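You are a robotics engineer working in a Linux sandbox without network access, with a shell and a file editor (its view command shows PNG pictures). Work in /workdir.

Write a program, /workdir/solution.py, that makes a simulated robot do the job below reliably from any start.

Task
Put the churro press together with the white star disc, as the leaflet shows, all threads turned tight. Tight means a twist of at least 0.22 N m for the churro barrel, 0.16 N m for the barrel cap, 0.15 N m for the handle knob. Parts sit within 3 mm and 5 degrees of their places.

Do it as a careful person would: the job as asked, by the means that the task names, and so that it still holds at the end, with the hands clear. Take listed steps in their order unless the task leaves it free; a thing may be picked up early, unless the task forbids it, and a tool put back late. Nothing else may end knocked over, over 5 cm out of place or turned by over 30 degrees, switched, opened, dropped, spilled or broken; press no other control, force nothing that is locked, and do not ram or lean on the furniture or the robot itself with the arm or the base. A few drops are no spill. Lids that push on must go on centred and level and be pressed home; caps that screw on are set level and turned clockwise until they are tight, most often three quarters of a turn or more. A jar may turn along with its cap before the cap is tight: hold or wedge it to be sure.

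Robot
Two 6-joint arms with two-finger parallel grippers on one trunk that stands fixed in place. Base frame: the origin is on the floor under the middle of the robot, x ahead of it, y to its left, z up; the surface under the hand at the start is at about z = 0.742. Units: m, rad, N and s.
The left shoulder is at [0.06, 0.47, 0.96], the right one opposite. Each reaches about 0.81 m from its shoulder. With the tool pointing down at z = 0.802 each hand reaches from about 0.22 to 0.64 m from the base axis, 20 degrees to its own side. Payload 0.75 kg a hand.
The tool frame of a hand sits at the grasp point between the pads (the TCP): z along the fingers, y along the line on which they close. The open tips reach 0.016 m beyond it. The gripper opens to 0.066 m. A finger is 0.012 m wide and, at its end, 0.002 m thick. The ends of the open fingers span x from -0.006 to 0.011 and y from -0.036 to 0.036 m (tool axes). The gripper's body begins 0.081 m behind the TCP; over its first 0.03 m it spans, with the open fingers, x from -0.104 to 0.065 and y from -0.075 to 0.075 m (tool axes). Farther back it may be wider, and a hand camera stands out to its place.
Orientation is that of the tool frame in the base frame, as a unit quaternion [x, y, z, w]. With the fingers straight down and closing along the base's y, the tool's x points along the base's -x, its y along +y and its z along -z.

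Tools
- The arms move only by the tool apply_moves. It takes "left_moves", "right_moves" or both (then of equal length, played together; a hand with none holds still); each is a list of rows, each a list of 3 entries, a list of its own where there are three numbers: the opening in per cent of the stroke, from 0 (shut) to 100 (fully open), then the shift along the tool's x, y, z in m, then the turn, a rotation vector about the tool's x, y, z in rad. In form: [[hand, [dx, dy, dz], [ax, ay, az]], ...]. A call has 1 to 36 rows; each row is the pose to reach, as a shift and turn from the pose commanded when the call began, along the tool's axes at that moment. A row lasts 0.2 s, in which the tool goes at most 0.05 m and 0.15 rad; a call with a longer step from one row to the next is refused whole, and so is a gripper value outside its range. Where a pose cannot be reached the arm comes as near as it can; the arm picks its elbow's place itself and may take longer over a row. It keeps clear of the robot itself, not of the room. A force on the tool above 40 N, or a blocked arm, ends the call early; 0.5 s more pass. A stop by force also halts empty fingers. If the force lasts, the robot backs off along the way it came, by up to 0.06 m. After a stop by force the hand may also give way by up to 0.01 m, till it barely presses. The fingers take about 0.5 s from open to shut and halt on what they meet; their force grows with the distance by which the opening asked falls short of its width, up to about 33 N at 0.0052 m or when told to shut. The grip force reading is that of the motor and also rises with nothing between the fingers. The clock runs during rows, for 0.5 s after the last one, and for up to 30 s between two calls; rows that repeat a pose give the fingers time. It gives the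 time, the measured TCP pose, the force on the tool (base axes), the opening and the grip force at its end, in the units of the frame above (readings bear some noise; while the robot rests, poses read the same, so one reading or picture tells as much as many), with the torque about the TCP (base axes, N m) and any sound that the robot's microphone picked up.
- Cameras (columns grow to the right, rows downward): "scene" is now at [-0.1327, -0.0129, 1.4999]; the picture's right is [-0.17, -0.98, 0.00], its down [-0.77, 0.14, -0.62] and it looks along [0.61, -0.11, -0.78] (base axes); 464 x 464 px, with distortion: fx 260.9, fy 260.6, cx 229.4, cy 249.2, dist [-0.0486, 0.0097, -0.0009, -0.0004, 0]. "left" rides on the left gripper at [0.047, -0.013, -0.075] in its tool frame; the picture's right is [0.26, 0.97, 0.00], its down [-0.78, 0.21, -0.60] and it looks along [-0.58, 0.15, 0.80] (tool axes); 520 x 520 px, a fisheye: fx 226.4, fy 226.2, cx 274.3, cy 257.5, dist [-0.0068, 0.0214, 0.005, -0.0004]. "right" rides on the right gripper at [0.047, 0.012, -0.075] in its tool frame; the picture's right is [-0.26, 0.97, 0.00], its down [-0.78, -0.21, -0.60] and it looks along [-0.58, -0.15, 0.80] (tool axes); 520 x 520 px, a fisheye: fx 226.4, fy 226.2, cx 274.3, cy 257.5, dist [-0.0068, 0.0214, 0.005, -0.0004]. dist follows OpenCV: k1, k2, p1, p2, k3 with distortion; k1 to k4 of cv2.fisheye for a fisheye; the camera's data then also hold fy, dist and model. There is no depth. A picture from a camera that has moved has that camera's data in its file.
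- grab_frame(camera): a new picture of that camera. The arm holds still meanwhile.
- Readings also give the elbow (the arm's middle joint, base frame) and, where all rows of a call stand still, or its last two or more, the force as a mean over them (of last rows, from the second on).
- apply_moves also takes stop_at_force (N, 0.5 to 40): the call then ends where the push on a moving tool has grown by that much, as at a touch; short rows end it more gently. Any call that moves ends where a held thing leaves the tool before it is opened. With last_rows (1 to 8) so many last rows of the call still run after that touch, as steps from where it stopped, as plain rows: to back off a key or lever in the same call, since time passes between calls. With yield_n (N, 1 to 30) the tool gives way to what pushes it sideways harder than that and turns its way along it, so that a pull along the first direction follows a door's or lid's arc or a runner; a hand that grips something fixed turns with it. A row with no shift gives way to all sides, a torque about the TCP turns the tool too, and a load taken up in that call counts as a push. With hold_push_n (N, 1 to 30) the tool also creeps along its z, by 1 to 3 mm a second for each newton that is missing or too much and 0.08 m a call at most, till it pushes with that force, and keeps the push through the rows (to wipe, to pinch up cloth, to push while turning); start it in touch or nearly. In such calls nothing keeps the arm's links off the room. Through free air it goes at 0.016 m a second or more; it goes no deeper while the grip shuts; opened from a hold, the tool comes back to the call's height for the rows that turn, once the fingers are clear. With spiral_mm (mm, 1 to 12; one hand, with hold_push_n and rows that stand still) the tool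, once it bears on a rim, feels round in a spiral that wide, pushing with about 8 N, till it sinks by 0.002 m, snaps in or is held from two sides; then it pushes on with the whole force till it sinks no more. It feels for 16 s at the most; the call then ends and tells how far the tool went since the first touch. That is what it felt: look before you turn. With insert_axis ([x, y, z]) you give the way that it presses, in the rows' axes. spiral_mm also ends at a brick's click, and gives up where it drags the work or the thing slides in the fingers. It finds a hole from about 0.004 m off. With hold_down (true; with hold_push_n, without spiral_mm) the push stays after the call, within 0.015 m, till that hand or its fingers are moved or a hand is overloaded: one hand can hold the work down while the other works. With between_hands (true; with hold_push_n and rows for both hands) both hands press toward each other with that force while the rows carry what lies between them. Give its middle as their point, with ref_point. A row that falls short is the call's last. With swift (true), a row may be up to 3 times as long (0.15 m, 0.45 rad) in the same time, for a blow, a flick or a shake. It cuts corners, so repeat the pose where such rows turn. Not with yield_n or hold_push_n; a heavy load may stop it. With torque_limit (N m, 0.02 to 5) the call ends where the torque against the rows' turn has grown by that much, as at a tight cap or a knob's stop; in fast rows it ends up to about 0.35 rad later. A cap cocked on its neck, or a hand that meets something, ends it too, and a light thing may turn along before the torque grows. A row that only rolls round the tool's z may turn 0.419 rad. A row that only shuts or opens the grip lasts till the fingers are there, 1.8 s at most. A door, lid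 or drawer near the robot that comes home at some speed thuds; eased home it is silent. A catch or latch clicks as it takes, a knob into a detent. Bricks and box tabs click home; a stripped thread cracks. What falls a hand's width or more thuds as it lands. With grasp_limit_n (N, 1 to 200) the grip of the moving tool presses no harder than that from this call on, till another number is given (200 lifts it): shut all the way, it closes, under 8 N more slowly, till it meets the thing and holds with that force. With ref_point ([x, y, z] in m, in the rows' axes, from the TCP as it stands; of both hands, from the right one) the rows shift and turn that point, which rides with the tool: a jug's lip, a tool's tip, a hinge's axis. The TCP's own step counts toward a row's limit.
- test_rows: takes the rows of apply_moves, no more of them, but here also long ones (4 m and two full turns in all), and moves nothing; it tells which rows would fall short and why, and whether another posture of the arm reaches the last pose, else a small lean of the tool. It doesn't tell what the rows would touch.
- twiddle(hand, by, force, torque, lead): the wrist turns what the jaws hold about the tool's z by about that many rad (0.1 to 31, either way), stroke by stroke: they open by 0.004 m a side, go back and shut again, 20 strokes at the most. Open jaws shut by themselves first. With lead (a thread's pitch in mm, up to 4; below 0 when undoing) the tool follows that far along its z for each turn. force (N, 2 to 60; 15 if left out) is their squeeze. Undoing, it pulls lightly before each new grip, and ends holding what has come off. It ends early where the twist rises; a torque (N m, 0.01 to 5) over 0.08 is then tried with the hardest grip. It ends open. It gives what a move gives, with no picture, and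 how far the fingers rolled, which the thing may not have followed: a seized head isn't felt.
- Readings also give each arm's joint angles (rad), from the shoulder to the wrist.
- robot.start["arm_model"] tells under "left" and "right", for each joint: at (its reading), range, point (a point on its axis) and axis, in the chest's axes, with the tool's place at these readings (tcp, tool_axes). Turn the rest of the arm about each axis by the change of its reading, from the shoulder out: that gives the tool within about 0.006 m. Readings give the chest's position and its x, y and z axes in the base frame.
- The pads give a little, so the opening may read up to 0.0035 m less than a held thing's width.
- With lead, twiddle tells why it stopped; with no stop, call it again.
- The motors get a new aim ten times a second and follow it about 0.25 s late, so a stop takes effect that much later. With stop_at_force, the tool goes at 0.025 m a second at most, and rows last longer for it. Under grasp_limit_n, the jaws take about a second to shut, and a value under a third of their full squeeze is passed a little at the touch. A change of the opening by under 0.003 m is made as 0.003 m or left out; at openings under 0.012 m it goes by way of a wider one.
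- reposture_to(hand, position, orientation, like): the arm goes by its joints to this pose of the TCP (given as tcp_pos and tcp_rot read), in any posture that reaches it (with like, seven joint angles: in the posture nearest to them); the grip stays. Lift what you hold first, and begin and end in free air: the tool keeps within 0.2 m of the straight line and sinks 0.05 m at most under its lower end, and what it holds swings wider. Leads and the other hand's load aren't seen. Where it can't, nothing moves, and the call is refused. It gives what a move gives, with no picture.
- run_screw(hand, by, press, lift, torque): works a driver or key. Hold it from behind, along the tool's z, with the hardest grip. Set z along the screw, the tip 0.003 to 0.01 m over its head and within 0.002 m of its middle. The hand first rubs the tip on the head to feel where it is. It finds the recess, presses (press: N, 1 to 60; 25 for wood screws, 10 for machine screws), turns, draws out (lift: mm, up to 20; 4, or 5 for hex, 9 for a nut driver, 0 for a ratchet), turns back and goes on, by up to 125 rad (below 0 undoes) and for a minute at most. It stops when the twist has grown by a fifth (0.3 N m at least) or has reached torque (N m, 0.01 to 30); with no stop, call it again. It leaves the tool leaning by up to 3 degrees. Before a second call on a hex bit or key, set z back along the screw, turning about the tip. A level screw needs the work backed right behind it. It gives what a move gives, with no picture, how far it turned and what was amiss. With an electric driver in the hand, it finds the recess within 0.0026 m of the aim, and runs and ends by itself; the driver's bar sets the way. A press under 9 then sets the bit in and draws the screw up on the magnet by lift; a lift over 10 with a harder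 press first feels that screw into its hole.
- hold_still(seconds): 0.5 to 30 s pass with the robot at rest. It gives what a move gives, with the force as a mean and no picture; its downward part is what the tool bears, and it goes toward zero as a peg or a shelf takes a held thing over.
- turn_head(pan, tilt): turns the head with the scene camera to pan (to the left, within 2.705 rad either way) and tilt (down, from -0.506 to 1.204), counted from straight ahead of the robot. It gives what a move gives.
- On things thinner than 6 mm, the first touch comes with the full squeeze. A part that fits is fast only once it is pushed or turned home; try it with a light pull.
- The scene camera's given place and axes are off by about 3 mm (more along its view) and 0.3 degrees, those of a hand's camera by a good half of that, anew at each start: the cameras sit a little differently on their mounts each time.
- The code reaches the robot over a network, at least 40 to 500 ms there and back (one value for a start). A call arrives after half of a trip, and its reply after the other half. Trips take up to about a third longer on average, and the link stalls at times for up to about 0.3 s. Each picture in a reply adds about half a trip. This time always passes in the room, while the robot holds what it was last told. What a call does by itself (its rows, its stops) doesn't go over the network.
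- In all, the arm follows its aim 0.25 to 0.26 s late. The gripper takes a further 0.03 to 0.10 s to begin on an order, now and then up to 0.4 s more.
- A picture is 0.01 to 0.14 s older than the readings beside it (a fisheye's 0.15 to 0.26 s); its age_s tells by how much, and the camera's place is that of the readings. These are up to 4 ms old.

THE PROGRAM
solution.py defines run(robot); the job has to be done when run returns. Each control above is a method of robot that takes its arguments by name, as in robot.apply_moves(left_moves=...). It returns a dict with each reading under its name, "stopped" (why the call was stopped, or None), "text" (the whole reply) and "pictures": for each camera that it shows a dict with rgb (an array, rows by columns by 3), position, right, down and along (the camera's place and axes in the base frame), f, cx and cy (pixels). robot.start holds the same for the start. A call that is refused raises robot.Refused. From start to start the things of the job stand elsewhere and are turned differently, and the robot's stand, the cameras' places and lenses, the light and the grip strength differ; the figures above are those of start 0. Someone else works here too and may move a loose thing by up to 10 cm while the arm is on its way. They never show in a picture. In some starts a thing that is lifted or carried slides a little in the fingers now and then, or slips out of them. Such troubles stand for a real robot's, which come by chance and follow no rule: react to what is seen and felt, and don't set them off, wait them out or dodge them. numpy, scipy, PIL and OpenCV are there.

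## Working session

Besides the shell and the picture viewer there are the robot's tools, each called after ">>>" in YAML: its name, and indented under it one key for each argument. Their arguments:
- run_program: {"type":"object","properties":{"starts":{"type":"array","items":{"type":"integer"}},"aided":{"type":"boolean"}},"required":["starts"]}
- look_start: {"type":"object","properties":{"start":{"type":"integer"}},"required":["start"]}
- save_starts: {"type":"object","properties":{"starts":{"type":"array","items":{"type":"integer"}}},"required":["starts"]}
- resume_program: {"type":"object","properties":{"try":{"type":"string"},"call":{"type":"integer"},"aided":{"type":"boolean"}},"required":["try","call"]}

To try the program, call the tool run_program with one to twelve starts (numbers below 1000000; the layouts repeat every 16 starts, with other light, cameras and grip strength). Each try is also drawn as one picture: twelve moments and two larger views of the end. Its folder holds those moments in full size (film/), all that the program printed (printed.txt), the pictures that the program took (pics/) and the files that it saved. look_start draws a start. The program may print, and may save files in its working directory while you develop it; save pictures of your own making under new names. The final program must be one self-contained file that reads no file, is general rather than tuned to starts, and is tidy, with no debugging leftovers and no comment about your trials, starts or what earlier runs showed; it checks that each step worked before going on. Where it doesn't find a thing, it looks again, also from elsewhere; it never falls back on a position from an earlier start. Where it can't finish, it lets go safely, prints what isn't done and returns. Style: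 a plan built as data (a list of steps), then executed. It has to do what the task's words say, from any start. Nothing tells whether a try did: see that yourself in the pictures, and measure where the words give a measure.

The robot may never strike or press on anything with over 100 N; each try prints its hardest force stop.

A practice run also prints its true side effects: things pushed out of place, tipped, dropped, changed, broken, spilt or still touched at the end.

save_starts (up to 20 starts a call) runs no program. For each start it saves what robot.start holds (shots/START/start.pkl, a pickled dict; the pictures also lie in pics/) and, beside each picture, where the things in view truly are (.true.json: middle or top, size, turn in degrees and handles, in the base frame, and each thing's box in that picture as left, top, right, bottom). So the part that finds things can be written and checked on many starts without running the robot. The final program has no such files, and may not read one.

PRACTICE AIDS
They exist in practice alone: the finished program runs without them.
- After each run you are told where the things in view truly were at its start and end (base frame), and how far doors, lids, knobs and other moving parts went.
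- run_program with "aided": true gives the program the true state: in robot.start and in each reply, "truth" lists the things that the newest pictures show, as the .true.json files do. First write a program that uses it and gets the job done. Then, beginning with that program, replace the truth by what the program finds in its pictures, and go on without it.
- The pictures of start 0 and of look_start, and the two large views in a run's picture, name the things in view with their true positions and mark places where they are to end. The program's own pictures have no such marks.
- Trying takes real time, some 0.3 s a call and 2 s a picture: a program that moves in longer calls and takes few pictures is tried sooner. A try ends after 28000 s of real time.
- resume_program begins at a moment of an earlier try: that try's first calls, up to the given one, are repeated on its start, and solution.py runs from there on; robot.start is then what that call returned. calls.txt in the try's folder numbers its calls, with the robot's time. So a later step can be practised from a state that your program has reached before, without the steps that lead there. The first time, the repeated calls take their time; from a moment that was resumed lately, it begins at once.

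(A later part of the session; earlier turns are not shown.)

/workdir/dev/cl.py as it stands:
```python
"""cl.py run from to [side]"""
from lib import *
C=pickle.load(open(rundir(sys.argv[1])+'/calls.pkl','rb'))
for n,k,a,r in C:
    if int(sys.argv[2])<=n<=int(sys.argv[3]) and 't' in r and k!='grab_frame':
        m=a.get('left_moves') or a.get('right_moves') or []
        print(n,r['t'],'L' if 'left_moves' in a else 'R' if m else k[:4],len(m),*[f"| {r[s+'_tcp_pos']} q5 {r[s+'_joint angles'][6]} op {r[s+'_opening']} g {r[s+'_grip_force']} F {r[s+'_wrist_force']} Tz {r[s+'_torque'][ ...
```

```bash
cd /workdir; X='boar|ribb|star|ring' W=170 ./lg 036_start33 | sed -n 1,45p | grep -v "^[0-9]* MARK"; echo; X='boar|ribb|star|ring' W=170 ./lg 036_start34 | grep -v MARK | tail -42
```

```text
2 RECOVER
4 SURVEY
28 = boar[5 4 -14] ribb[5 4 -9] foot[8 3 -9] cap[5 3 -9] hand[6 1 -10] ring[4 3 -9] star[5 3 -9] plun[7 2 -10] barr[7 3 -9] knob[6 4 -10]
28 STEP 0 site foot t 88.5 real 167
28 PICK handle r 0.0 0.007
31 see r hand:0.92[5 1 -7] plun:0.75[7 3 -6] barr:0.83[7 4 -6] knob:0.80[6 5 -6]
33 see r hand:0.80[5 1 -7] plun:0.92[7 3 -6] barr:0.83[7 4 -5] knob:0.65[7 5 -6]
37 see r hand:0.85[5 2 -8] plun:0.55[7 3 -6] barr:0.83[7 4 -5] knob:0.54[7 5 -6]
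37 = 0.0211 handle [0.366, -0.055, 0.788] yaw -50.0 tilt 0
37 SET_DOWN handle [ 0.45 -0.16 0.74]
39 see r hand:0.88[7 3 -6] plun:0.88[7 5 -4]
44 see r hand:0.86[8 3 -5] plun:0.97[7 5 -4]
44 PICK knob l -0.78 0.0095
47 see l cap:0.89[4 4 -1] hand:0.36[7 3 -2] plun:0.44[6 5 -1] barr:0.96[6 5 -1] knob:0.81[6 6 -1]
49 see l cap:0.97[4 4 -1] hand:0.17[7 3 -1] plun:0.16[6 5 -1] barr:0.92[6 5 -1] knob:0.43[5 7 -1]
53 see l cap:0.88[4 4 -1] plun:0.45[6 5 -1] barr:0.81[6 5 -0] knob:0.69[4 1 -5]
53 = 0.0269 knob [0.533, 0.152, 0.79] yaw -9.0 tilt 1
53 SET_DOWN knob [ 0.29 -0.19 0.74]
53 PRINT site foot: the knob cannot be brought to its place as it is held
53 RECOVER
57 SURVEY
70 = boar[3 5 -6] ribb[3 5 -2] foot[7 5 -1] cap[4 4 -2] hand[7 3 -2] ring[3 4 -1] star[4 4 -1] plun[6 4 -1] barr[5 5 -1] knob[1 6 -3]
70 STEP 0 site foot t 228.1 real 372
70 SET_DOWN knob [ 0.29 -0.15 0.76]
73 see l knob:0.63[5 3 3]
78 see l knob:0.59[6 2 -2]
78 PICK foot r -0.78 0.026000000000000002
82 see r foot:0.74[7 5 -1] cap:0.99[4 4 -1] plun:0.83[5 4 -0] barr:0.77[5 4 -1]
84 see r foot:0.84[6 4 -1] cap:1.00[4 4 -1] plun:0.66[5 4 -0] barr:0.80[5 4 -0]
88 see r foot:0.87[6 4 -0] cap:0.99[4 4 -1] plun:0.84[5 4 -0] barr:0.75[5 4 -0]
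88 = 0.0569 foot [0.585, -0.045, 0.796] yaw -85.0 tilt 1
88 SET_DOWN foot [ 0.34 -0.04 0.74]
91 see r foot:0.88[7 2 -2] plun:0.75[5 4 0] barr:0.75[5 5 -0] knob:0.90[6 1 -1]
96 see r foot:0.77[5 3 -0] hand:0.43[7 3 -1] plun:0.77[6 3 0] barr:0.70[6 5 -0] knob:0.96[6 1 -1]
96 STEP 1 drop_in star disc t None real 491
97 see s hand:0.95[7 3 -1] plun:0.90[6 3 0] barr:0.56[6 5 -0]
97 PRINT drop_in star disc: the ring seems to have been moved
97 RECOVER
99 SURVEY
123 = boar[4 5 -6] ribb[4 5 -1] foot[5 3 -1] cap[4 4 -1] hand[7 3 -2] ring[3 4 -1] star[4 4 -1] plun[6 4 -1] barr[6 5 -1] knob[6 2 -2]
123 STEP 1 drop_in star disc t 404.3 real 580
124 see s foot:0.97[6 3 -1] cap:0.81[4 4 -1] hand:1.00[7 3 -2] plun:0.91[6 4 -1] barr:0.58[6 5 -1] knob:0.97[6 2 -2]
124 PRINT drop_in star disc: the ring seems to have been moved

52 see r barr:0.84[2 -1 -2]
52 = 0.0482 barrel [0.335, -0.097, 0.806] yaw 76.0 tilt 92
52 SET_DOWN barrel [0.31 0.05 0.74]
56 see r foot:0.95[3 -3 -5] cap:0.87[5 -4 -5] barr:0.78[2 -3 -2]
61 see r foot:0.91[3 -3 -6] cap:0.91[4 -4 -5] barr:0.51[2 -1 -5]
61 PICK cap l -0.52 0.007
66 see l cap:0.82[4 -4 -4] hand:0.53[3 -4 -4] plun:0.72[2 -4 -4]
68 see l cap:0.81[4 -4 -4] hand:0.22[3 -4 -4]
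72 see l cap:0.81[4 -4 -4] hand:0.54[3 -4 -4] plun:0.61[2 -5 -4]
72 = 0.0572 cap [0.597, 0.122, 0.794] yaw -77.0 tilt 0
72 SET_DOWN cap [ 0.44 -0.01 0.74]
74 see l cap:0.80[1 -3 -5] hand:0.57[3 -4 -5] plun:0.41[2 -5 -4]
79 see l cap:0.87[2 -3 -5] hand:0.69[3 -4 -5] plun:0.42[2 -6 -5] barr:0.93[2 -2 -5]
79 PICK knob l -0.78 0.0095
82 see l knob:0.43[84 65 -4]
84 see l knob:0.41[84 65 -4]
84 PRINT site foot: the knob is not where it should be
84 RECOVER
87 SURVEY
110 = boar[3 -2 -10] foot[2 -4 -5] cap[2 -4 -5] hand[2 -5 -5] ribb[1 -2 -5] ring[3 -2 -5] star[3 -2 -5] plun[1 -4 -4] barr[1 -3 -5] knob[81 64 -5]
110 STEP 0 site foot t 325.9 real 468
110 PICK knob l -0.78 0.0095
112 see l knob:0.45[84 65 -4]
114 see l knob:0.41[84 65 -4]
114 PRINT site foot: the knob is not where it should be
114 RECOVER
117 SURVEY
141 = boar[3 -2 -10] foot[3 -4 -5] cap[2 -4 -5] hand[2 -5 -5] ribb[3 -4 -5] ring[3 -2 -5] star[3 -2 -5] plun[1 -5 -5] barr[1 -2 -5] knob[84 64 -5]
141 STEP 0 site foot t 447.2 real 581
141 PICK knob l -0.78 0.0095
143 see l knob:0.32[84 64 -5]
143 PRINT site foot: the knob is not where it should be
148 PRINT done 0 calls 148
149 END foot [0.514, 0.063, 0.766] yaw 174.0 tilt 0
149 END star disc [0.393, 0.275, 0.769] yaw 92.0 tilt 0
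149 END ring [0.308, 0.271, 0.768] yaw 92.0 tilt 0
149 END barrel [0.31, 0.055, 0.808] yaw -105.0 tilt 0
149 END plunger [0.52, -0.114, 0.834] yaw -117.0 tilt 0
149 END cap [0.444, -0.005, 0.758] yaw -137.0 tilt 0
149 END handle [0.555, -0.039, 0.755] yaw -176.0 tilt 0
149 END knob [0.445, 0.388, 0.757] yaw 168.0 tilt 0
149 cpu 96.399581203
```

```bash
cd /workdir; X='boar|ribb|star|ring' W=170 ./lg 036_start37 | sed -n 1,30p | grep -v "^[0-9]* MARK"; echo; X='boar|ribb|star|ring' W=190 ./lg 036_start38 | grep -v MARK | sed -n '/STEP 6/,$p'; cat dev/see.py
```

```text
2 RECOVER
4 SURVEY
28 = boar[-2 -3 -14] ribb[1 -2 -9] foot[-3 -5 -9] cap[-3 -2 -9] hand[-3 -3 -9] ring[-1 -1 -10] star[-0 -1 -9] plun[-1 -4 -9] barr[-2 -2 -9] knob[-3 -2 -9]
28 STEP 0 site foot t 85.1 real 171
28 PICK cap r 0.0 0.007
30 see r foot:1.00[-3 -4 -6] cap:0.54[-4 -0 -6] hand:0.71[-2 -2 -6] barr:0.90[-2 -1 -6] knob:0.90[-3 -1 -6]
32 see r foot:1.00[-3 -4 -5] cap:0.52[-4 0 -5] hand:0.60[-2 -2 -5] barr:0.96[-2 -1 -5] knob:0.84[-3 -1 -5]
36 see r foot:1.00[-3 -4 -5] cap:0.78[-4 0 -4] hand:0.68[-2 -2 -5] barr:0.94[-2 -1 -5] knob:0.86[-3 -1 -5]
36 = 0.0571 cap [0.361, -0.052, 0.787] yaw 40.0 tilt 0
36 SET_DOWN cap [ 0.4 -0.18 0.73]
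38 see r cap:0.75[-6 -2 -3] hand:0.81[-5 -0 -4] plun:0.96[-1 -2 -3] barr:0.82[-3 -0 -4]
43 see r cap:0.76[-5 -1 -4] hand:0.77[-5 -0 -4] plun:0.91[-1 -2 -3] barr:0.90[-3 -0 -4]
43 PICK handle r 0.0 0.007
45 see r cap:0.64[-5 -1 -3] hand:0.87[-5 -1 -4] plun:1.00[-1 -2 -3] knob:0.88[-3 -0 -3]
47 see r cap:0.57[-6 -1 -3] hand:0.89[-5 -1 -3] knob:0.82[-3 -0 -2]
50 > apply_moves stopped in row 5 (right hand): the held thing left the tool; the commanded pose is now the measured one
51 PRINT site foot: the right arm fell short: stopped in row 5 (right hand): the held thing left the tool; the commanded pose is now the measured one
51 RECOVER
55 SURVEY
78 = boar[-2 -1 -7] ribb[-2 -1 -3] foot[-6 -2 -3] cap[-5 -1 -3] hand[-5 -1 -2] ring[-3 -0 -3] star[-3 -1 -3] plun[-4 -2 -2] barr[-4 -0 -3] knob[-4 -0 -2]
78 STEP 0 site foot t 237.1 real 378
78 PICK foot r 0.0 0.026000000000000002
80 see r foot:0.83[-6 -3 -2] hand:0.84[-5 -1 -2] plun:0.98[-4 -2 -1] barr:0.70[-4 -0 -2] knob:0.98[-5 -0 -1]
82 see r foot:0.81[-6 -3 -2] hand:0.84[-5 -1 -1] plun:0.96[-5 -2 -0] barr:0.77[-4 1 -2] knob:0.82[-5 0 -1]
86 see r foot:0.81[-6 -3 -2] hand:0.95[-5 -1 -1] plun:1.00[-5 -2 -0] barr:0.81[-4 2 -1] knob:0.97[-5 -0 -1]
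86 = 0.0571 foot [0.576, -0.242, 0.794] yaw 58.0 tilt 0
86 SET_DOWN foot [ 0.32 -0.08 0.74]
88 see r foot:0.84[-6 1 0] cap:0.95[-6 -1 -2] hand:0.81[-5 -0 -1] barr:0.83[-4 1 -2] knob:0.99[-5 0 -1]
93 see r foot:0.92[-6 1 -1] cap:0.95[-6 -0 -1] hand:0.79[-5 -0 -1] barr:0.87[-4 1 -1] knob:0.97[-5 -0 -1]

227 STEP 6 put_on plunger t None real 738
228 see s foot:0.79[4 1 0] cap:0.70[5 3 0] hand:0.99[7 1 0] barr:0.58[4 1 -2]
228 PICK plunger r -0.26 0.137
233 see r cap:0.93[5 2 -0] hand:0.86[6 1 0] plun:0.80[6 3 1] knob:1.00[4 3 -1]
235 see r cap:0.94[5 2 -0] hand:0.80[6 1 -0] plun:0.72[6 3 1]
239 see r cap:0.92[5 2 -0] hand:0.92[6 1 -0] plun:0.80[6 3 0] knob:1.00[4 3 -1]
239 = 0.0104 plunger [0.529, -0.143, 0.856] yaw 57.0 tilt 0
241 see r foot:0.80[5 -1 -0] plun:0.86[5 1 1] barr:0.87[4 -1 -2]
241 LINE_UP plunger barrel
243 see r foot:0.82[7 1 -0] plun:0.83[6 1 0] barr:0.84[7 1 -2]
248 see r foot:0.81[7 2 -0] plun:0.81[5 1 0] barr:0.76[7 2 -2]
252 see r foot:0.82[8 2 -0] plun:0.84[6 1 0] barr:0.79[8 2 -2]
259 see r foot:0.78[8 1 -0] plun:0.82[6 1 0] barr:0.71[8 1 -2]
259 = [ 0.2 0.29 -0.03 -0.23 0.13 0.11] plunger [0.348, -0.062, 0.97] yaw 77.0 tilt 1 barrel [0.346, -0.063, 0.821] yaw 142.0 tilt 0
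283 CHECK_SEATED right plunger
284 see r foot:0.82[5 1 -0] plun:0.36[3 -0 -2] barr:0.87[5 1 -2]
284 PRINT put_on plunger: the plunger is not where it should be
284 RECOVER
287 SURVEY
332 PRINT put_on plunger: not to be found: plunger
332 RECOVER
334 SURVEY
378 PRINT put_on plunger: not to be found: plunger
380 PRINT done 6 calls 380
381 END foot [0.347, -0.062, 0.751] yaw 177.0 tilt 0
381 END star disc [0.347, -0.063, 0.754] yaw 79.0 tilt 0
381 END ring [0.346, -0.063, 0.759] yaw 152.0 tilt 0
381 END barrel [0.347, -0.062, 0.821] yaw 142.0 tilt 0
381 END plunger [0.349, -0.061, 0.848] yaw 79.0 tilt 2
381 END cap [0.488, -0.068, 0.743] yaw 73.0 tilt 0
381 END handle [0.456, -0.17, 0.74] yaw 143.0 tilt 0
381 END knob [0.603, -0.02, 0.743] yaw 13.0 tilt 0
381 cpu 127.55295398199999
"""see.py run n[:part] ... : overlay after learning (part: zoom on it, raw beside it)"""
from lib import *
r=sys.argv[1]; S=shots(r); ims=[]
for a in sys.argv[2:]:
    n,_,part=a.partition(':'); w,p=load(r,S[int(n)]); res=w.learn(p); print(n,p.camera,{k:round(v,2) for k,v in res.items()})
    if part:
        part=[k for k in KINDS if k.startswith(part)][0]; u=p.project(carry(w.pose(part),KINDS[part].shape.hull)); c=(u.min(0)+u.max(0))/2; h=np.clip((u.max(0)-u.min(0)).max()*.7,35,250); Z=int(np.clip(round(200/h),1,7)); k=200
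        c=np.clip((c*Z).astype(int),k,p.clear.shape[0]*Z-k)
        for im in (overlay(w,p,Z),): ims.append(im[c[1]-k:c[1]+k,c[0]-k:c[0]+k])
    else: ims.append(overlay(w,p,2)[:800,60:1040])
sheet(ims,min(len(ims),4 if part else 2))
```

```bash
cd /workdir/dev; python see.py 036_start38 284; cp v.png v1.png; python see.py 036_start34 82 82:knob; X='boar|ribb|star|ring' W=170 ../lg 036_start34 | grep -v MARK | head -20; python cl.py 036_start37 47 51 right
```

```text
284 right {'board': 1.0, 'foot': 0.79, 'cap': 0.91, 'handle': 0.88, 'plunger': 0.27, 'barrel': 0.89}
82 left {'board': 0.72, 'knob': 0.43}
82 left {'board': 0.72, 'knob': 0.43}
2 RECOVER
4 SURVEY
28 = boar[4 -2 -11] foot[3 -4 -7] cap[5 -5 -6] hand[4 -5 -6] ribb[4 -3 -7] ring[3 -2 -7] star[4 -2 -7] plun[3 -3 -6] barr[1 -4 -5] knob[84 64 -6]
28 STEP 0 site foot t 86.4 real 164
28 PICK plunger r -0.52 0.137
31 see r foot:0.85[3 -4 -5] cap:0.98[4 -4 -5] hand:0.67[4 -5 -5] plun:0.89[3 -3 -4] knob:0.73[84 64 -4]
33 see r foot:0.86[3 -4 -5] cap:0.97[4 -4 -5] hand:0.68[4 -5 -5] plun:0.88[3 -3 -4] knob:0.55[84 63 -4]
37 see r foot:0.81[3 -4 -5] cap:0.98[4 -4 -5] hand:0.64[4 -5 -5] plun:0.90[3 -3 -4]
37 = 0.0108 plunger [0.356, 0.096, 0.865] yaw -87.0 tilt 0
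37 SET_DOWN plunger [ 0.52 -0.12 0.74]
39 see r foot:0.83[3 -3 -4] cap:0.96[4 -4 -4] hand:0.89[4 -4 -4] plun:0.89[3 -4 -3] knob:0.53[84 63 -4]
44 see r foot:0.89[3 -3 -4] cap:0.98[5 -4 -4] hand:0.89[4 -4 -4] plun:0.95[3 -4 -4]
44 PICK barrel r -1.04 0.045
46 see r barr:0.72[1 -3 -3]
48 see r barr:0.77[1 -2 -3]
52 see r barr:0.84[2 -1 -2]
52 = 0.0482 barrel [0.335, -0.097, 0.806] yaw 76.0 tilt 92
52 SET_DOWN barrel [0.31 0.05 0.74]
56 see r foot:0.95[3 -3 -5] cap:0.87[5 -4 -5] barr:0.78[2 -3 -2]
61 see r foot:0.91[3 -3 -6] cap:0.91[4 -4 -5] barr:0.51[2 -1 -5]
48 150.9 R 7 | [0.4516 -0.0877 0.7602] q5 -1.117 op 0.0441 g 0.0 F [2.2 0.8 -1.2] Tz -0.02
49 152.5 R 4 | [0.4512 -0.0874 0.7601] q5 -1.121 op 0.0212 g 22.1 F [3.1 1.3 0.4] Tz -0.01
50 154.6 R 9 | [0.4515 -0.0875 0.7876] q5 -1.121 op 0.0 g 17.4 F [-0.6 0.5 -1.3] Tz -0.01
51 155.5 repo 0 | [0.4514 -0.0875 0.7882] q5 -1.121 op 0.0 g 17.4 F [-3.4 -3.7 0.0] Tz -0.01
```

View /workdir/dev/v1.png

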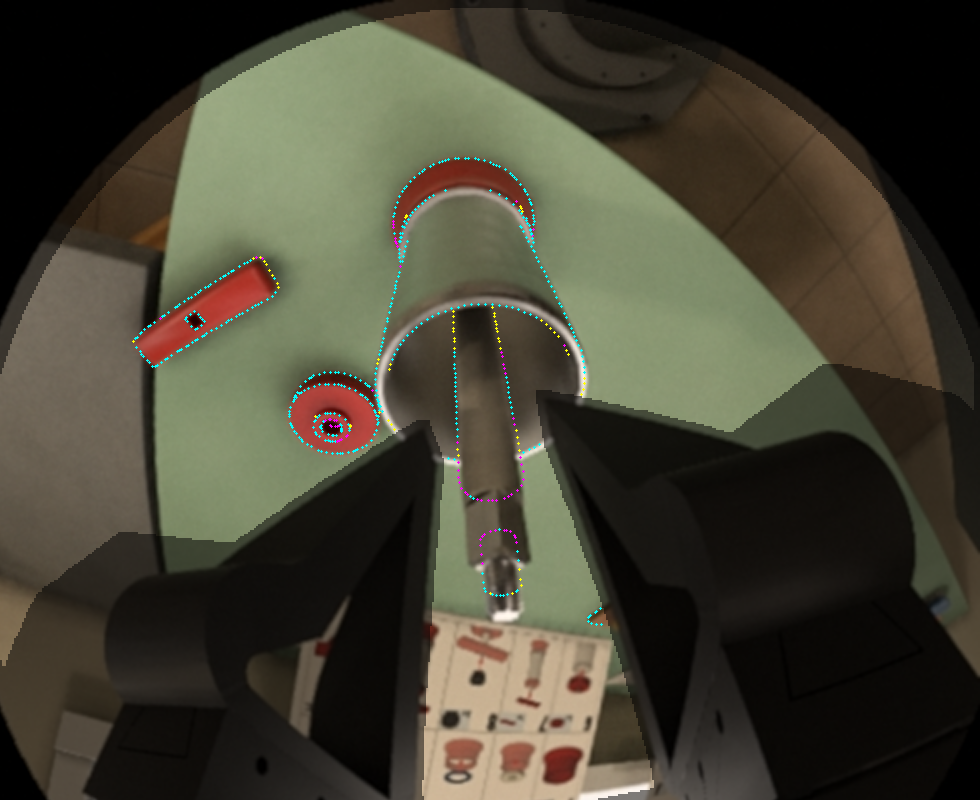

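View /workdir/dev/v.png

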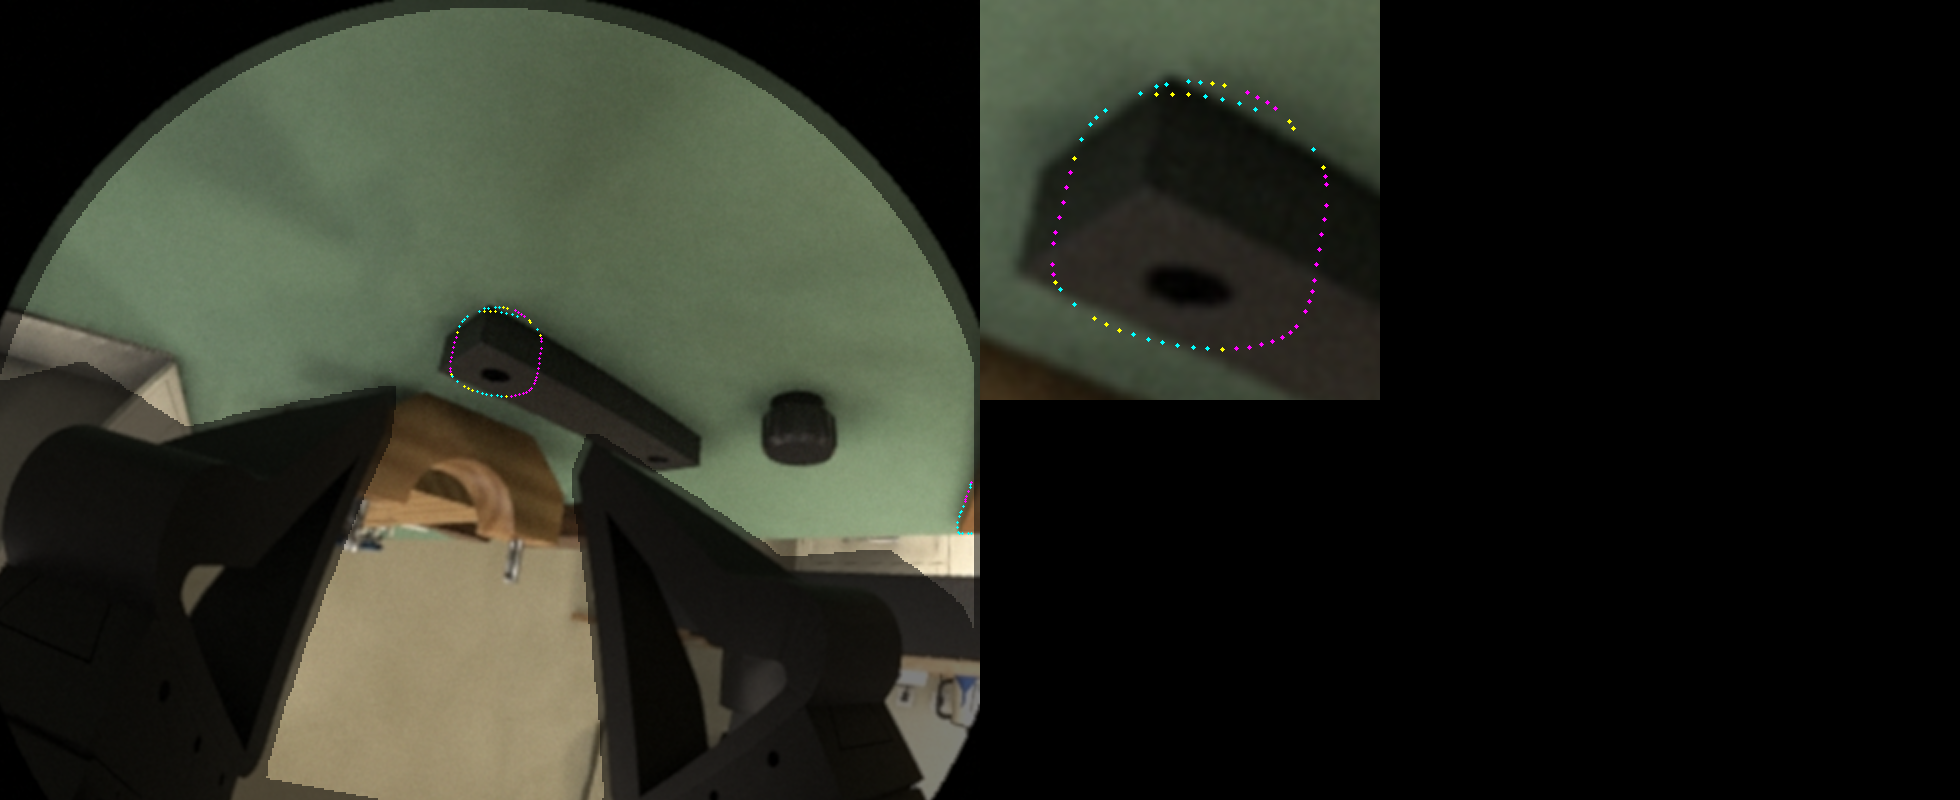

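```bash
cd /workdir; cat src/cs_search.py; sed -n 88,144p src/b_shapes.py
```

```text
# ---------------------------------------------------------------- searching

LIKELY = 0.2  # the merit from which a part counts as found
LANDMARKS = ("board", "ribbon disc", "foot", "cap", "handle")  # plain enough for the head's camera alone
SEARCH_ORDER = LANDMARKS + ("ring", "star disc", "plunger", "barrel", "knob")


class Survey:
    """What several pictures of the table show together."""

    def __init__(self, world, pictures):
        self.world, self.pictures = world, pictures

    def votes(self, colour, points):
        """For each point, in how many pictures it has that colour, and how many show it."""
        pixels = [picture.project(points) for picture in self.pictures]
        return (sum(sample(picture.maps[colour] * picture.clear, at) for picture, at in zip(self.pictures, pixels)),
                sum(sample(picture.clear, at) for picture, at in zip(self.pictures, pixels)))

    def floor(self, name, spots):
        """The height at which a part would lie at some spots."""
        world = self.world
        if name == "board" or "board" not in world.bearer:
            return world.height()
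        pedestals = carry(world.pose("board"), PEDESTALS)
        raised = norm(spots[..., None, :] - pedestals[:, :2]).min(-1) < 30 * MM
        return np.where(raised, pedestals[0, 2], world.ground(spots))

    def guesses(self, name, tilt):
        """The poses in which a part, lying at that lean, would best cover a patch of its colour."""
        kind = KINDS[name]
        rest = kind.resting(tilt)
        skin = carry(rest, kind.shape.skin)
        level = skin[norm(skin[:, :2]) > 0.8 * norm(skin[:, :2]).max(), 2].mean()
        coloured, shown = self.votes(kind.colour, plane(self.floor(name, GRID) + level))
        share = coloured / (shown + 0.3)
        if kind.colour == "dark":
            blobs, _ = ndimage.label(share > 0.7)
            share[ndimage.binary_dilation((blobs > 0) & (np.bincount(blobs.ravel())[blobs] > 90), iterations=3)] = 0
        angles, half, scores = np.arange(0, kind.period(tilt) or 0.1, 10 * DEG), int(kind.shape.reach / CELL) + 6, []
        for angle in angles:
            patch = np.zeros((2 * half + 1, 2 * half + 1), bool)
            patch[tuple(half + np.round(carry(turn("z", angle), skin)[:, :2] / CELL).astype(int).T)] = True
            patch = ndimage.binary_fill_holes(ndimage.binary_closing(patch))
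            halo = ndimage.binary_dilation(patch, iterations=3) & ~patch
            scores.append(cv2.filter2D(share, -1, patch / patch.sum() - halo / halo.sum()))
        best, poses = np.max(scores, axis=0), []
        least = max(0.4 * best.max(), 0.1)
        while best.max() > least and len(poses) < 5:
            cell = np.unravel_index(best.argmax(), best.shape)
            spot, angle = GRID[cell], angles[np.argmax([score[cell] for score in scores])]
            poses.append(shift(*spot, self.floor(name, spot)) @ turn("z", angle) @ rest)
            best[norm(GRID - spot) < 40 * MM] = 0
        return poses + [spun(kind, pose, np.pi) for pose in poses if kind.period(tilt) > np.pi]

    def views(self, name, pose):
        """The nearest pictures that would show a part at a pose."""
        body = carry(pose, KINDS[name].shape.hull)
        return sorted((picture for picture in self.pictures if picture.shows(body).mean() > 0.5),
                      key=lambda picture: norm(picture.eye[:3, 3] - body.mean(0)))[:5]

    def merits(self, name, pose, slides):
        """How well the pictures show a part at a pose, for each of some slides from it."""
        world, kind = self.world, KINDS[name]
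        poses = {other: world.pose(other) for other in world.present()}
        poses.update({name: pose}, **{other: pose @ world.relative(other, name) for other in world.borne(name)})
        body, views = carry(pose, kind.shape.hull), self.views(name, pose)
        on_board = carry(pose, kind.shape.points)[:, 2].min() > world.height() + 5 * MM
        sums, count = np.zeros((4, len(slides))), 0
        for picture in views:
            line = world.outline(picture, name, poses)
            points, normals = line.points[~line.plain], line.normals[~line.plain]
            pixels, colour = picture.project(points + slides[:, None]), picture.maps[kind.colour]
            inner, outer, around = (pixels + margin * normals for margin in (-1.8, 1.3, 4))
            edge = sample(colour, inner) - sample(colour, outer)
            if kind.colour == "steel":  # it mirrors its surroundings, and unlike paper it is shaded
                edge = 0.4 * edge + 0.7 * ramp(norm(sample(picture.rgb, inner) - sample(picture.rgb, outer)), 8, 50)
                shades = sample(picture.rgb, picture.project(0.75 * body + 0.25 * body.mean(0) + slides[:, None])).sum(-1)
                edge *= ramp(np.divide(*np.quantile(shades + 1, (0.9, 0.3), axis=1)), 0.9, 1.25)[:, None]
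            sums += [edge.sum(1), sample(colour, around).sum(1),
                     sample(picture.maps["green"] + on_board * picture.maps["wood"], around).sum(1),
                     sample(colour, picture.project(body + slides[:, None])).mean(1) * len(points)]
            count += len(points)
        edged, spilt, apart, filled = sums / max(count, 20)
        edged *= 1 if len(views) >= min(len(self.pictures), 2) else 0.5
        return edged * ramp(spilt, 0.6, 0.1) * ramp(apart, 0.1, 0.45) * ramp(filled, 0.15, 0.45)

    def refine(self, name, pose):
        """Moves a guess to where it fits best. Gives its merit and pose."""
        kind = KINDS[name]
        for step in (3.5 * MM, 1.5 * MM, 0.7 * MM):
            slides = step * np.array([(x, y, 0) for x in range(-4, 5) for y in range(-4, 5)])
            turns = np.array([-1, 0, 1]) * 1.5 * step / kind.shape.reach if kind.period(lean(pose)) else [0]
            tried = [(self.merits(name, spun(kind, pose, angle), slides), angle) for angle in turns]
            merits, angle = max(tried, key=lambda each: each[0].max())
            pose = shift(*slides[merits.argmax()]) @ spun(kind, pose, angle)
            if merits.max() < 0.7 * LIKELY:
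                break
        return merits.max(), pose

    def taken(self, name, pose):
        """Whether another part is already where this one would be."""
        world, middle = self.world, carry(pose, KINDS[name].shape.middle)[:2]
        for other in set(world.present()) - {name, "board", *world.borne(name)}:
            rim = cv2.convexHull(carry(world.pose(other), KINDS[other].shape.hull)[:, :2].astype(np.float32))
            if name != "board" and cv2.pointPolygonTest(rim, tuple(middle), True) > -5 * MM:
                return True
        return False

    def support(self, name, pose):
        """The share of a part's outline that lies on edges, once it is fitted from that pose."""
        trial, shares = copy.deepcopy(self.world), []
        trial.lay(name, pose, 2 * MM)
        for picture in self.views(name, pose):
            trial.read(picture.readings)
            trial.state, trial.doubt, support = trial.fit(copy.copy(picture), [name])
            shares.append(support.get(name, 0))
        return np.mean(shares or 0)

    def find(self, names, rests=slice(None)):
        """Looks all over the table for those of these parts whose places are not known."""
        for name in (name for name in names if name not in self.world.present()):
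            kind = KINDS[name]
            found = [(*self.refine(name, pose), tilt) for tilt in kind.rests[rests]
                     for pose in self.guesses(name, tilt) if not self.taken(name, pose)]
            found = [(merit * self.support(name, pose) ** 2 * (1.35 if tilt == kind.rests[0] else 1), pose)
                     for merit, pose, tilt in found if merit > LIKELY and not self.taken(name, pose)]
            merit, pose = max(found, key=lambda each: each[0], default=(0, None))
            if merit > LIKELY:
                self.world.lay(name, pose, (3 if len(self.pictures) > 1 else 10) * MM)

    def study(self):
        """Learns from all pictures in turn. Gives how well they support each part that they should show."""
        now, shares = self.world.readings, {}
        for picture in self.pictures:
            self.world.read(picture.readings)
            for name, share in self.world.learn(picture).items():
                shares.setdefault(name, []).append(share)
        self.world.read(now)
        return {name: np.quantile(each, 0.6) for name, each in shares.items()}

    def revise(self):
        """Drops the parts that are not where they were believed to be, and looks for all that are lacking."""
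        world = self.world
        self.study()
        for name, share in self.study().items():
            if share < 0.55 and world.bearer[name] == "table":
                world.lose(name)
        known = world.present()
        self.find(SEARCH_ORDER)
        self.study()
        if "barrel" in world.present() and "barrel" not in known:
            self.orient("barrel")
        self.chart()
        world.doubt *= 2.5 if len(known) <= len(LANDMARKS) else 1  # each picture has been counted three times

    def orient(self, name):
        """Turns the barrel end for end if the pictures show the band of its flange near the other end."""
        world, pose = self.world, self.world.pose(name)
        other = pose @ shift(z=KINDS[name].shape.height) @ turn("x", np.pi)
        angle, height = np.meshgrid(np.arange(0, 6.28, 0.15), np.linspace(*FLANGE, 7), indexing="ij")
        outward = np.dstack([np.cos(angle), np.sin(angle), 0 * angle])

        def banding(way):
            points, total = carry(way, 26.5 * MM * outward + height[..., None] * UP), 0
            for picture in self.pictures:
                sight = picture.eye[:3, 3] - points
                facing = (unit(sight) * (outward @ way[:3, :3].T)).sum(-1) > 0.5
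                rows = (facing & picture.shows(points)).all(1)
                total += norm(np.diff(sample(picture.rgb, picture.project(points[rows])), 2, axis=1)).sum()
            return total

        if banding(other) > banding(pose):
            world.lay(name, spun(KINDS[name], pose, np.pi) if abs(pose[2, 2]) < 0.5 else other, 2 * MM)

    def chart(self):
        """Finds where the table is bare, and how tall the things may be that are no parts of the job."""
        world = self.world
        green, shown = self.votes("green", plane(world.height()))
        labels, _ = ndimage.label(ndimage.binary_opening(green > 0.5 * shown + 0.1, iterations=2))
        table = covered(GRID[labels == 1 + np.bincount(labels.ravel(), minlength=2)[1:].argmax()])
        bare = ndimage.binary_opening(table & (green > 0.9), iterations=2)
        parts = np.zeros(bare.shape, bool)
        for name in world.present():
            if world.root(name) == "table":
                parts |= covered(carry(world.pose(name), KINDS[name].shape.skin)[:, :2])
        parts = ndimage.binary_dilation(parts, iterations=3)
        world.bare = GRID[bare | (parts & table)]
        spots = GRID[ndimage.binary_opening(table & ~bare & ~parts, iterations=2)]
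        layers = [np.zeros((0, 3))]
        for height in world.height() + np.arange(0, 0.3, 0.01):
            layers.append(np.c_[spots, np.full(len(spots), height)])
            spots = spots[self.votes("green", layers[-1])[0] < 0.9]
        world.clutter = thinned(np.vstack(layers), 8 * MM)


def spun(kind, pose, angle):
    """A part's pose, turned about the upright through its middle."""
    middle = carry(pose, kind.shape.middle)
    return shift(*middle) @ turn("z", angle) @ shift(*-middle) @ pose


def covered(spots):
    """The cells of the grid within the hull of some spots."""
    cells = np.round((spots - GRID[0, 0]) / CELL).astype(np.int32)[:, ::-1]
    return cv2.fillConvexPoly(np.zeros(GRID.shape[:2], np.uint8), cv2.convexHull(cells), 1) > 0

@dataclass
class Kind:
    """What is known of a part beforehand."""
    shape: Shape
    colour: str
    rests: tuple            # the leans of its axis at which it can lie, the usual one first
    symmetry: float = 0.0   # the turn about its axis after which it looks the same; 0 if round
    width: float = 0.0      # between the fingers
    grips: tuple = ()       # heights on its axis at which the pads may take it
    bite: float = 5 * MM    # how far the fingertips reach beyond that point
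    wall: float = 0.0       # if it is taken by its wall, how far that is from the axis
    overhang: float = 0.0   # if it is long, how far from the axis it may be taken as well
    rough: float = 0.35 * MM  # how far its true outline may lie from the shape's

    def period(self, tilt):
        """The turn about the upright after which it looks the same, when it lies at that lean."""
        return self.symmetry if abs(np.cos(tilt)) > 0.98 or self.symmetry else 2 * np.pi

    def resting(self, tilt):
        """The pose in which it lies at that lean, with its middle over the origin."""
        pose = turn("x", tilt) @ shift(*-self.shape.middle)
        return shift(z=-carry(pose, self.shape.points)[:, 2].min()) @ pose


COLOURS = ("red", "blue", "yellow", "white", "steel", "dark", "wood", "green", "other")
DISC_PROFILE = [(0, 0), (24.8, 0), (24.8, 5.6), (0, 5.6)]
BOARD_HALF, BOARD_HEIGHT = (125 * MM, 40 * MM), 8 * MM
PEDESTALS = MM * np.array([(-85, 0, 18), (0, 0, 18), (85, 0, 18)])
FLANGE = (13 * MM, 22 * MM)
SQUARE = (149.7 * MM, 163.7 * MM)
SQUARE_HALF = 4.3 * MM

KINDS = {
    "board": Kind(Shape(block("wood", 125, 40, 0, 8)), "wood", (0,), np.pi),
    "ribbon disc": Kind(Shape(turned("yellow", DISC_PROFILE, (2,))), "yellow", (0,)),
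    "star disc": Kind(Shape(turned("white", DISC_PROFILE, (2,))), "white", (0,), 0, 49.6 * MM, (2 * MM,), 2.5 * MM),
    "ring": Kind(Shape(turned("blue", [(18, 0), (24.7, 0), (24.7, 3.5), (18, 3.5)])),
                 "blue", (0,), 0, 6.7 * MM, (2 * MM,), 2.5 * MM, 21.35 * MM),
    "foot": Kind(Shape(turned("red", [(32, 0), (35.3, 0), (28.8, 11.5), (28.8, 35.7), (25.7, 35.7), (25.7, 17.5),
                                      (17.7, 17.5), (17.7, 14), (25, 14)])),
                 "red", (0, 100 * DEG, np.pi), 0, 57.6 * MM, (26 * MM,), 8 * MM),
    "barrel": Kind(Shape(turned("steel", [(22, 0), (24.7, 0), (24.7, 15), (28, 15), (28, 19), (25, 19), (25, 120),
                                          (22, 120)])),
                   "steel", (92 * DEG, 0, np.pi), 0, 50 * MM, (100 * MM, 75 * MM, 45 * MM), 12 * MM),
    "plunger": Kind(Shape(turned("white", [(0, 0), (21.2, 0), (21.2, 11.2), (6.15, 11.2), (6.15, 149.7), (0, 149.7)], (2,)),
                          turned("steel", [(0, 163.7), (3, 163.7), (3, 172.7), (0, 172.7)])),
                    "white", (0, 96.5 * DEG), 0, 12.3 * MM, (137 * MM,), 8 * MM),
    "cap": Kind(Shape(turned("red", [(25.5, 0), (28.5, 0), (28.85, 13.6), (11.6, 13.6), (11.6, 20), (6.8, 20),
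                                     (6.8, 11), (25.5, 11)], (2, 4, 5))),
                "red", (0, np.pi / 2, np.pi), 0, 57.6 * MM, (7 * MM,)),
    "handle": Kind(Shape(milled("red", [(4.6, 4.6, 0.1, 0), (48.5, 9.5, 1, 0), (50, 11, 1.6, 1.5), (50, 11, 1.6, 12.8),
                                        (48.5, 9.5, 1, 14.3), (4.6, 4.6, 0.1, 14.3)], (5,))),
                   "red", (0,), np.pi, 22 * MM, (7 * MM,), overhang=36 * MM),
    "knob": Kind(Shape(turned("dark", [(0, 0), (9, 0), (9, 4), (12.3, 4), (12.8, 6), (12.8, 16.5), (12.3, 19), (0, 19)])),
                 "dark", (0, np.pi / 2, np.pi), 0, 26.5 * MM, (9.5 * MM,), rough=0.7 * MM),
}
```

```bash
cd /workdir/dev; cat sv.py; cat lib.py; sed -n 1,135p ../src/c_vision.py
```

```text
from lib import *
def survey(d,verbose=True):
    S=pickle.load(open(d+'/shots.pkl','rb'))[:9]
    if len(S)<9: return
    w=World(); pics=[]; T=S[-1]['truth']; t0=time.time(); out=[]
    def err(n,pose): return norm((carry(pose,KINDS[n].shape.middle)-T[TN[n]]['centre'])[:2])*1e3
    def axis(n,pose): return pose[:3,2]@tpose(n,T[TN[n]],0)[:3,2]
    for s in S:
        o=pickle.loads(zlib.decompress(s['world']))
        w.read({k:v for x in SIDES for k,v in ((x+'_joint angles',np.insert(o['joints'][x],2,0)),(x+'_tcp_pos',links(x,o['joints'][x])[2][:3,3]),(x+'_opening',o['opening'][x]))})
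        p=w.picture(s['camera'],dict(s['shot'],rgb=cv2.imdecode(s['png'],1))); pics.append(p)
        if p.camera!='scene': w.learn_mount(p)
    sv=Survey(w,pics[:1]); sv.find(SEARCH_ORDER[:5],slice(1))
    Survey(w,pics).revise()
    out.append('e%.0f'%err('foot',w.pose('foot')))
    bad=[n for n in KINDS if n not in w.present() or err(n,w.pose(n))>14 or axis(n,w.pose(n))<.9]
    print(d[-7:],' '.join(out),'BAD' if bad else '',*bad,'h%.0f'%((w.height()-T['disc board']['foot_top_z'][0])*1e3),round(time.time()-t0),flush=True)
    pickle.dump(w.__dict__,open(f'/workdir/dev/w/{d.split("start")[1]}.pkl','wb'))
    return w,pics,T
if __name__=='__main__':
    os.makedirs('w',exist_ok=True)
    from multiprocessing import Pool
    def f(d): survey(d)
    Pool(2).map(f,[d for a in sys.argv[1:] for d in sorted(glob.glob(f'/workdir/runs/{a}*'))],1)
import glob,pickle,json,sys,os,time
os.environ['OMP_NUM_THREADS']='1'; os.environ['OPENBLAS_NUM_THREADS']='1'
for f in sorted(glob.glob('/workdir/src/*.py')): exec(compile(open(f).read(),f,'exec'))
np.set_printoptions(suppress=True,linewidth=200,precision=3)
from cam import sheet
TN={'board':'disc board','ribbon disc':'ribbon disc','star disc':'star disc','ring':'sealing ring','foot':'churro press foot','barrel':'churro barrel','plunger':'plunger','cap':'barrel cap','handle':'cross handle','knob':'handle knob'}
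def overlay(w,pic,S=2):
    im=cv2.resize(pic.shot['rgb'],None,fx=S,fy=S,interpolation=cv2.INTER_CUBIC); im[cv2.resize(pic.clear,None,fx=S,fy=S)<.5]//=2
    poses={n:w.pose(n) for n in w.bearer if n not in w.missing}
    for n in poses:
        o=w.outline(pic,n,poses)
        if len(o.points)<1: continue
        st=np.array([((pic.project(o.points+1e-5*ax)-o.pixels)*o.normals).sum(1) for ax in np.eye(3)]).T/1e-5; bl=np.hypot(1,KINDS[n].rough*norm(st))
        offs,found=pic.edges(o.pixels,o.normals,o.paints,o.plain,1.9*bl)
        for u,p,ok,f in zip(o.pixels,o.plain,found&(abs(offs)<bl),found): cv2.circle(im,tuple(((u+.5)*S-.5).round().astype(int)),0 if S<2 else 1 if S<5 else 2,(0,255,255) if ok else (255,255,0) if f else (255,0,255),-1)
    return im
def truth(s):
    T={}
    for c in ['scene','left','right']:
        for t in json.load(open(f'/workdir/shots/{s}/pics/000_{c}.true.json'))['things']: T[t['name']]=t
    return T
def errs(w,T): return {n:((carry(w.pose(n),KINDS[n].shape.middle)-T[TN[n]]['centre'])*1e3).round(1).tolist() for n in w.bearer if TN[n] in T}
def setstate(w,st):
    for s in SIDES: w.joints[s]=np.delete(st[s+'_joint angles'],2); w.opening[s]=st[s+'_opening']
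def tpose(n,t,floor):
    k=KINDS[n]; yaw=t['yaw']*DEG
    if n=='board': yaw+=np.pi/2
    R=turn('z',yaw)@turn('y',t['tilt']*DEG); return shift(*t['centre'])@R@shift(*-k.shape.middle)
def tworld(s):
    w=World(); w.read(pickle.load(open(f'/workdir/shots/{s}/start.pkl','rb'))); T=truth(s); h=T['disc board']['foot_top_z'][0]; w.state[0]=h-TABLE_HEIGHT
    for n in KINDS:
        if TN[n] in T: w.lay(n,tpose(n,T[TN[n]],h),.001)
    w.bare=GRID[(GRID[...,0]>.22)&(GRID[...,0]<.62)&(GRID[...,1]>-.3)&(GRID[...,1]<.3)]
    return w
import zlib
def rundir(r): return sorted(glob.glob(f'/workdir/runs/{r}*'))[0]
def shots(r): return {s['n']:s for s in pickle.load(open(rundir(r)+'/shots.pkl','rb'))}
def load(r,s):
    w=World(); w.__dict__.update(pickle.loads(zlib.decompress(s['world'])))
    return w,w.picture(s['camera'],dict(s['shot'],rgb=cv2.imdecode(s['png'],1)))
def log(*a): print(*a)
U=np.array([1e3]*3+[1/DEG]*3)
class Fake:
    def __getattr__(s,k): raise AttributeError(k)
def marked(r,m):
    a,b,c=pickle.loads(zlib.decompress(pickle.load(open(rundir(r)+'/marks.pkl','rb'))[m][1])); w=World(); w.__dict__.update(b); return w
# ---------------------------------------------------------------- seeing

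TABLE_HEIGHT = 0.742
TABLE_COLOUR = np.array([120.0, 155.0, 125.0])
SEEN = 0.42  # the share of an outline that has to lie on edges
CELL = 4 * MM
GRID = np.stack(np.meshgrid(np.arange(0.14, 0.95, CELL), np.arange(-0.6, 0.7, CELL), indexing="ij"), -1)
MOUNTS = {"left": nudged(np.eye(4), [0.04714, -0.01387, -0.07633, -0.54384, -0.41833, 1.26447]),
          "right": nudged(np.eye(4), [0.04647, 0.01221, -0.07487, -0.44804, -0.58298, 1.76])}
PADS = np.array([0, 0, 10 * MM])  # where a held part is pinched, in the tool frame
# A finger's outline as its camera sees it (tool axes, y counted from the pad). The first three edges are exact.
FINGER = MM * np.array([(-25.9, 6.87, -51.26), (-1.65, -0.03, 15.88), (8.3, 0.4, 17.27), (17.4, 22.15, -30.07),
                        (31, 27, -42), (34, 28, -56), (30, 28, -74), (-38, 7, -74)])


def plane(height):
    return np.dstack([GRID, np.full(GRID.shape[:2], height)])


def sample(image, pixels, smooth=cv2.INTER_LINEAR):
    """The image's values at an array of pixels, 0 outside it."""
    if not pixels.size:
        return np.zeros(pixels.shape[:-1] + image.shape[2:], image.dtype)
    spots = pixels.astype(np.float32).reshape(len(pixels), -1, 2)
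    return cv2.remap(image, spots, None, smooth).reshape(pixels.shape[:-1] + image.shape[2:])


class Picture:
    """One frame of a camera, with the place it was taken from and a map for each colour."""

    def __init__(self, camera, shot, eye, readings):
        self.camera, self.shot, self.eye, self.readings = camera, shot, eye, readings
        self.clear = np.ones(shot["rgb"].shape[:2], np.float32)
        self.rgb = self.maps = None

    def project(self, points, eye=None):
        x, y, z = np.moveaxis(carry(inverse(self.eye if eye is None else eye), points), -1, 0)
        k = self.shot["dist"]
        if self.shot["model"] == "fisheye":
            off = np.hypot(x, y) + 1e-12
            angle = np.arctan2(off, z)
            scale = angle * np.polyval([*k[3::-1], 1], angle ** 2) / off
            u, v = x * scale, y * scale
        else:
            x, y = np.clip([x, y] / np.maximum(z, 1e-3), -3, 3)
            square = x * x + y * y
            scale = np.polyval([k[4], k[1], k[0], 1], square)
            u = x * scale + 2 * k[2] * x * y + k[3] * (square + 2 * x * x)
            v = y * scale + 2 * k[3] * x * y + k[2] * (square + 2 * y * y)
        return np.stack([self.shot["cx"] + self.shot["f"] * u, self.shot["cy"] + self.shot["fy"] * v], -1)

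    def mask_hand(self, tool, opening):
        """Marks what the camera's own hand and the rim of its lens hide."""
        clear = np.zeros(self.clear.shape, np.uint8)
        cv2.circle(clear, (round(self.shot["cx"]), round(self.shot["cy"])), round(1.14 * self.shot["f"]), 1, -1)
        rail = MM * np.array([(22, -200, -70), (22, 200, -70), (22, 200, -120), (22, -200, -120)])
        for corners in [(FINGER + (0, opening / 2, 0)) * (1, way, 1) for way in (1, -1)] + [rail]:
            line = np.linspace(corners, np.roll(corners, -1, 0), 30, axis=1).reshape(-1, 3)
            cv2.fillPoly(clear, [self.project(carry(tool, line)).round().astype(np.int32)], 0)
        self.clear = cv2.erode(clear, np.ones((7, 7), np.uint8), borderValue=0).astype(np.float32)

    def shows(self, points):
        return sample(self.clear, self.project(points)) > 0.99

    def develop(self, table_colour):
        """Balances the colours on the table's green and sorts them."""
        self.rgb = (self.shot["rgb"] * (TABLE_COLOUR / table_colour)).astype(np.float32)
        smooth = cv2.GaussianBlur(self.rgb, (0, 0), 0.6) + 4
        red, green, blue = np.moveaxis(smooth, -1, 0)
        total = red + green + blue
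        warm, sallow, light = (red - green) / total, (green - blue) / total, total / TABLE_COLOUR.sum()
        grey = ramp(warm, -0.065, -0.02) * ramp(warm + sallow, 0.17, 0.1) * ramp(warm + sallow, -0.12, -0.06)
        table = ramp(warm, -0.025, -0.06) * ramp(sallow, -0.03, 0.01)
        near = [cv2.dilate(image, np.ones((5, 5), np.uint8)) for image in (table, ramp(warm, 0.03, 0.06))]
        grey *= ramp(warm, 0.045, 0.025) * (1 - near[0] * near[1])  # not where a warm colour blurs into the green
        maps = {"red": ramp(warm - 1.5 * abs(sallow), 0.02, 0.14),
                "blue": ramp(warm + sallow, 0, -0.15),
                "yellow": ramp(sallow - 0.5 * warm, 0.11, 0.19),
                "white": grey * ramp(light, 0.55, 0.85),
                "steel": grey,
                "dark": np.maximum(ramp(light, 0.75, 0.45) * ramp(abs(warm - 0.003), 0.09, 0.045),
                                   ramp(light, 0.5, 0.38) * ramp(abs(red - green), 40, 25)),
                "wood": ramp(warm, 0, 0.06) * ramp(sallow, 0.03, 0.07) * ramp(sallow, 0.28, 0.2),
                "green": table,
                "other": 1 - table,
                "glare": ramp(light, 1.15, 1.45) * (1 - table)}
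        self.maps = {colour: image.astype(np.float32) for colour, image in maps.items()}

    def tint(self, paints, pixels):
        """How much each row of pixels has the colour given for that row."""
        values = np.zeros(pixels.shape[:-1])
        for paint in set(paints):
            values[paints == paint] = sample(self.maps[COLOURS[paint]], pixels[paints == paint])
        return values

    def outward(self, points, runs, sides):
        """The pixels of edge points and the edges' outward normals in the picture."""
        pixels = self.project(points)
        normals = unit(self.project(points + 1e-4 * runs) - pixels)[:, ::-1] * (1, -1)
        way = np.sign(((self.project(points + 1e-4 * sides) - pixels) * normals).sum(1))
        return pixels, normals * way[:, None]

    def edges(self, pixels, normals, paints, plain, spans):
        """How far along each normal the best edge lies, and whether there is one within its span.

        An edge has to lead out of the given colour, unless it is marked plain: then any step will do."""
        steps = np.arange(-np.ceil(spans.max()) - 3, np.ceil(spans.max()) + 3.1, 0.5)
        lines = pixels[:, None] + steps[:, None] * normals[:, None]
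        beside = (normals[:, ::-1] * (1, -1))[:, None]
        colours = sum(sample(self.rgb, lines + k * beside, cv2.INTER_CUBIC) for k in (-1, 0, 1)) / 3
        sharp = 2 * norm(ndimage.gaussian_filter1d(colours, 1.2, axis=1, order=1))
        tint = self.tint(paints, lines)
        glossy = np.maximum(tint, 0.65 * sample(self.maps["glare"], lines))
        leaves = np.where(plain[:, None], 1, np.maximum(*(np.roll(t, 4, 1) - np.roll(t, -4, 1) for t in (tint, glossy))))
        mirrors = (paints == COLOURS.index("steel")) & (spans < 4)
        leaves[mirrors] = 0.45 + 0.3 * leaves[mirrors]
        peaks = (sharp >= np.roll(sharp, 1, 1)) & (sharp > np.roll(sharp, -1, 1)) & (sharp > 5)
        within = (abs(steps) <= spans[:, None]) & (sample(self.clear, lines) > 0.99)
        merit = (peaks & within) * ramp(leaves, 0.3, 0.7) * np.minimum(sharp, 40)
        merit *= np.exp(-0.7 * (steps / spans[:, None]) ** 2)
        rows, best = np.arange(len(pixels)), merit.argmax(1)
        before, peak, after = (sharp[rows, np.clip(best + k, 0, len(steps) - 1)] for k in (-1, 0, 1))
        between = np.clip(0.5 * (before - after) / np.minimum(before - 2 * peak + after, -1e-6), -1, 1)
        return steps[best] + 0.5 * between, merit[rows, best] > 0


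@dataclass
class Outline:
    """The edge points of one thing that a picture should show."""
    points: np.ndarray
    pixels: np.ndarray
    normals: np.ndarray
    paints: np.ndarray
    plain: np.ndarray           # which of them have their own colour behind them
    motion: np.ndarray = None   # how their pixels move with the filter's state
```

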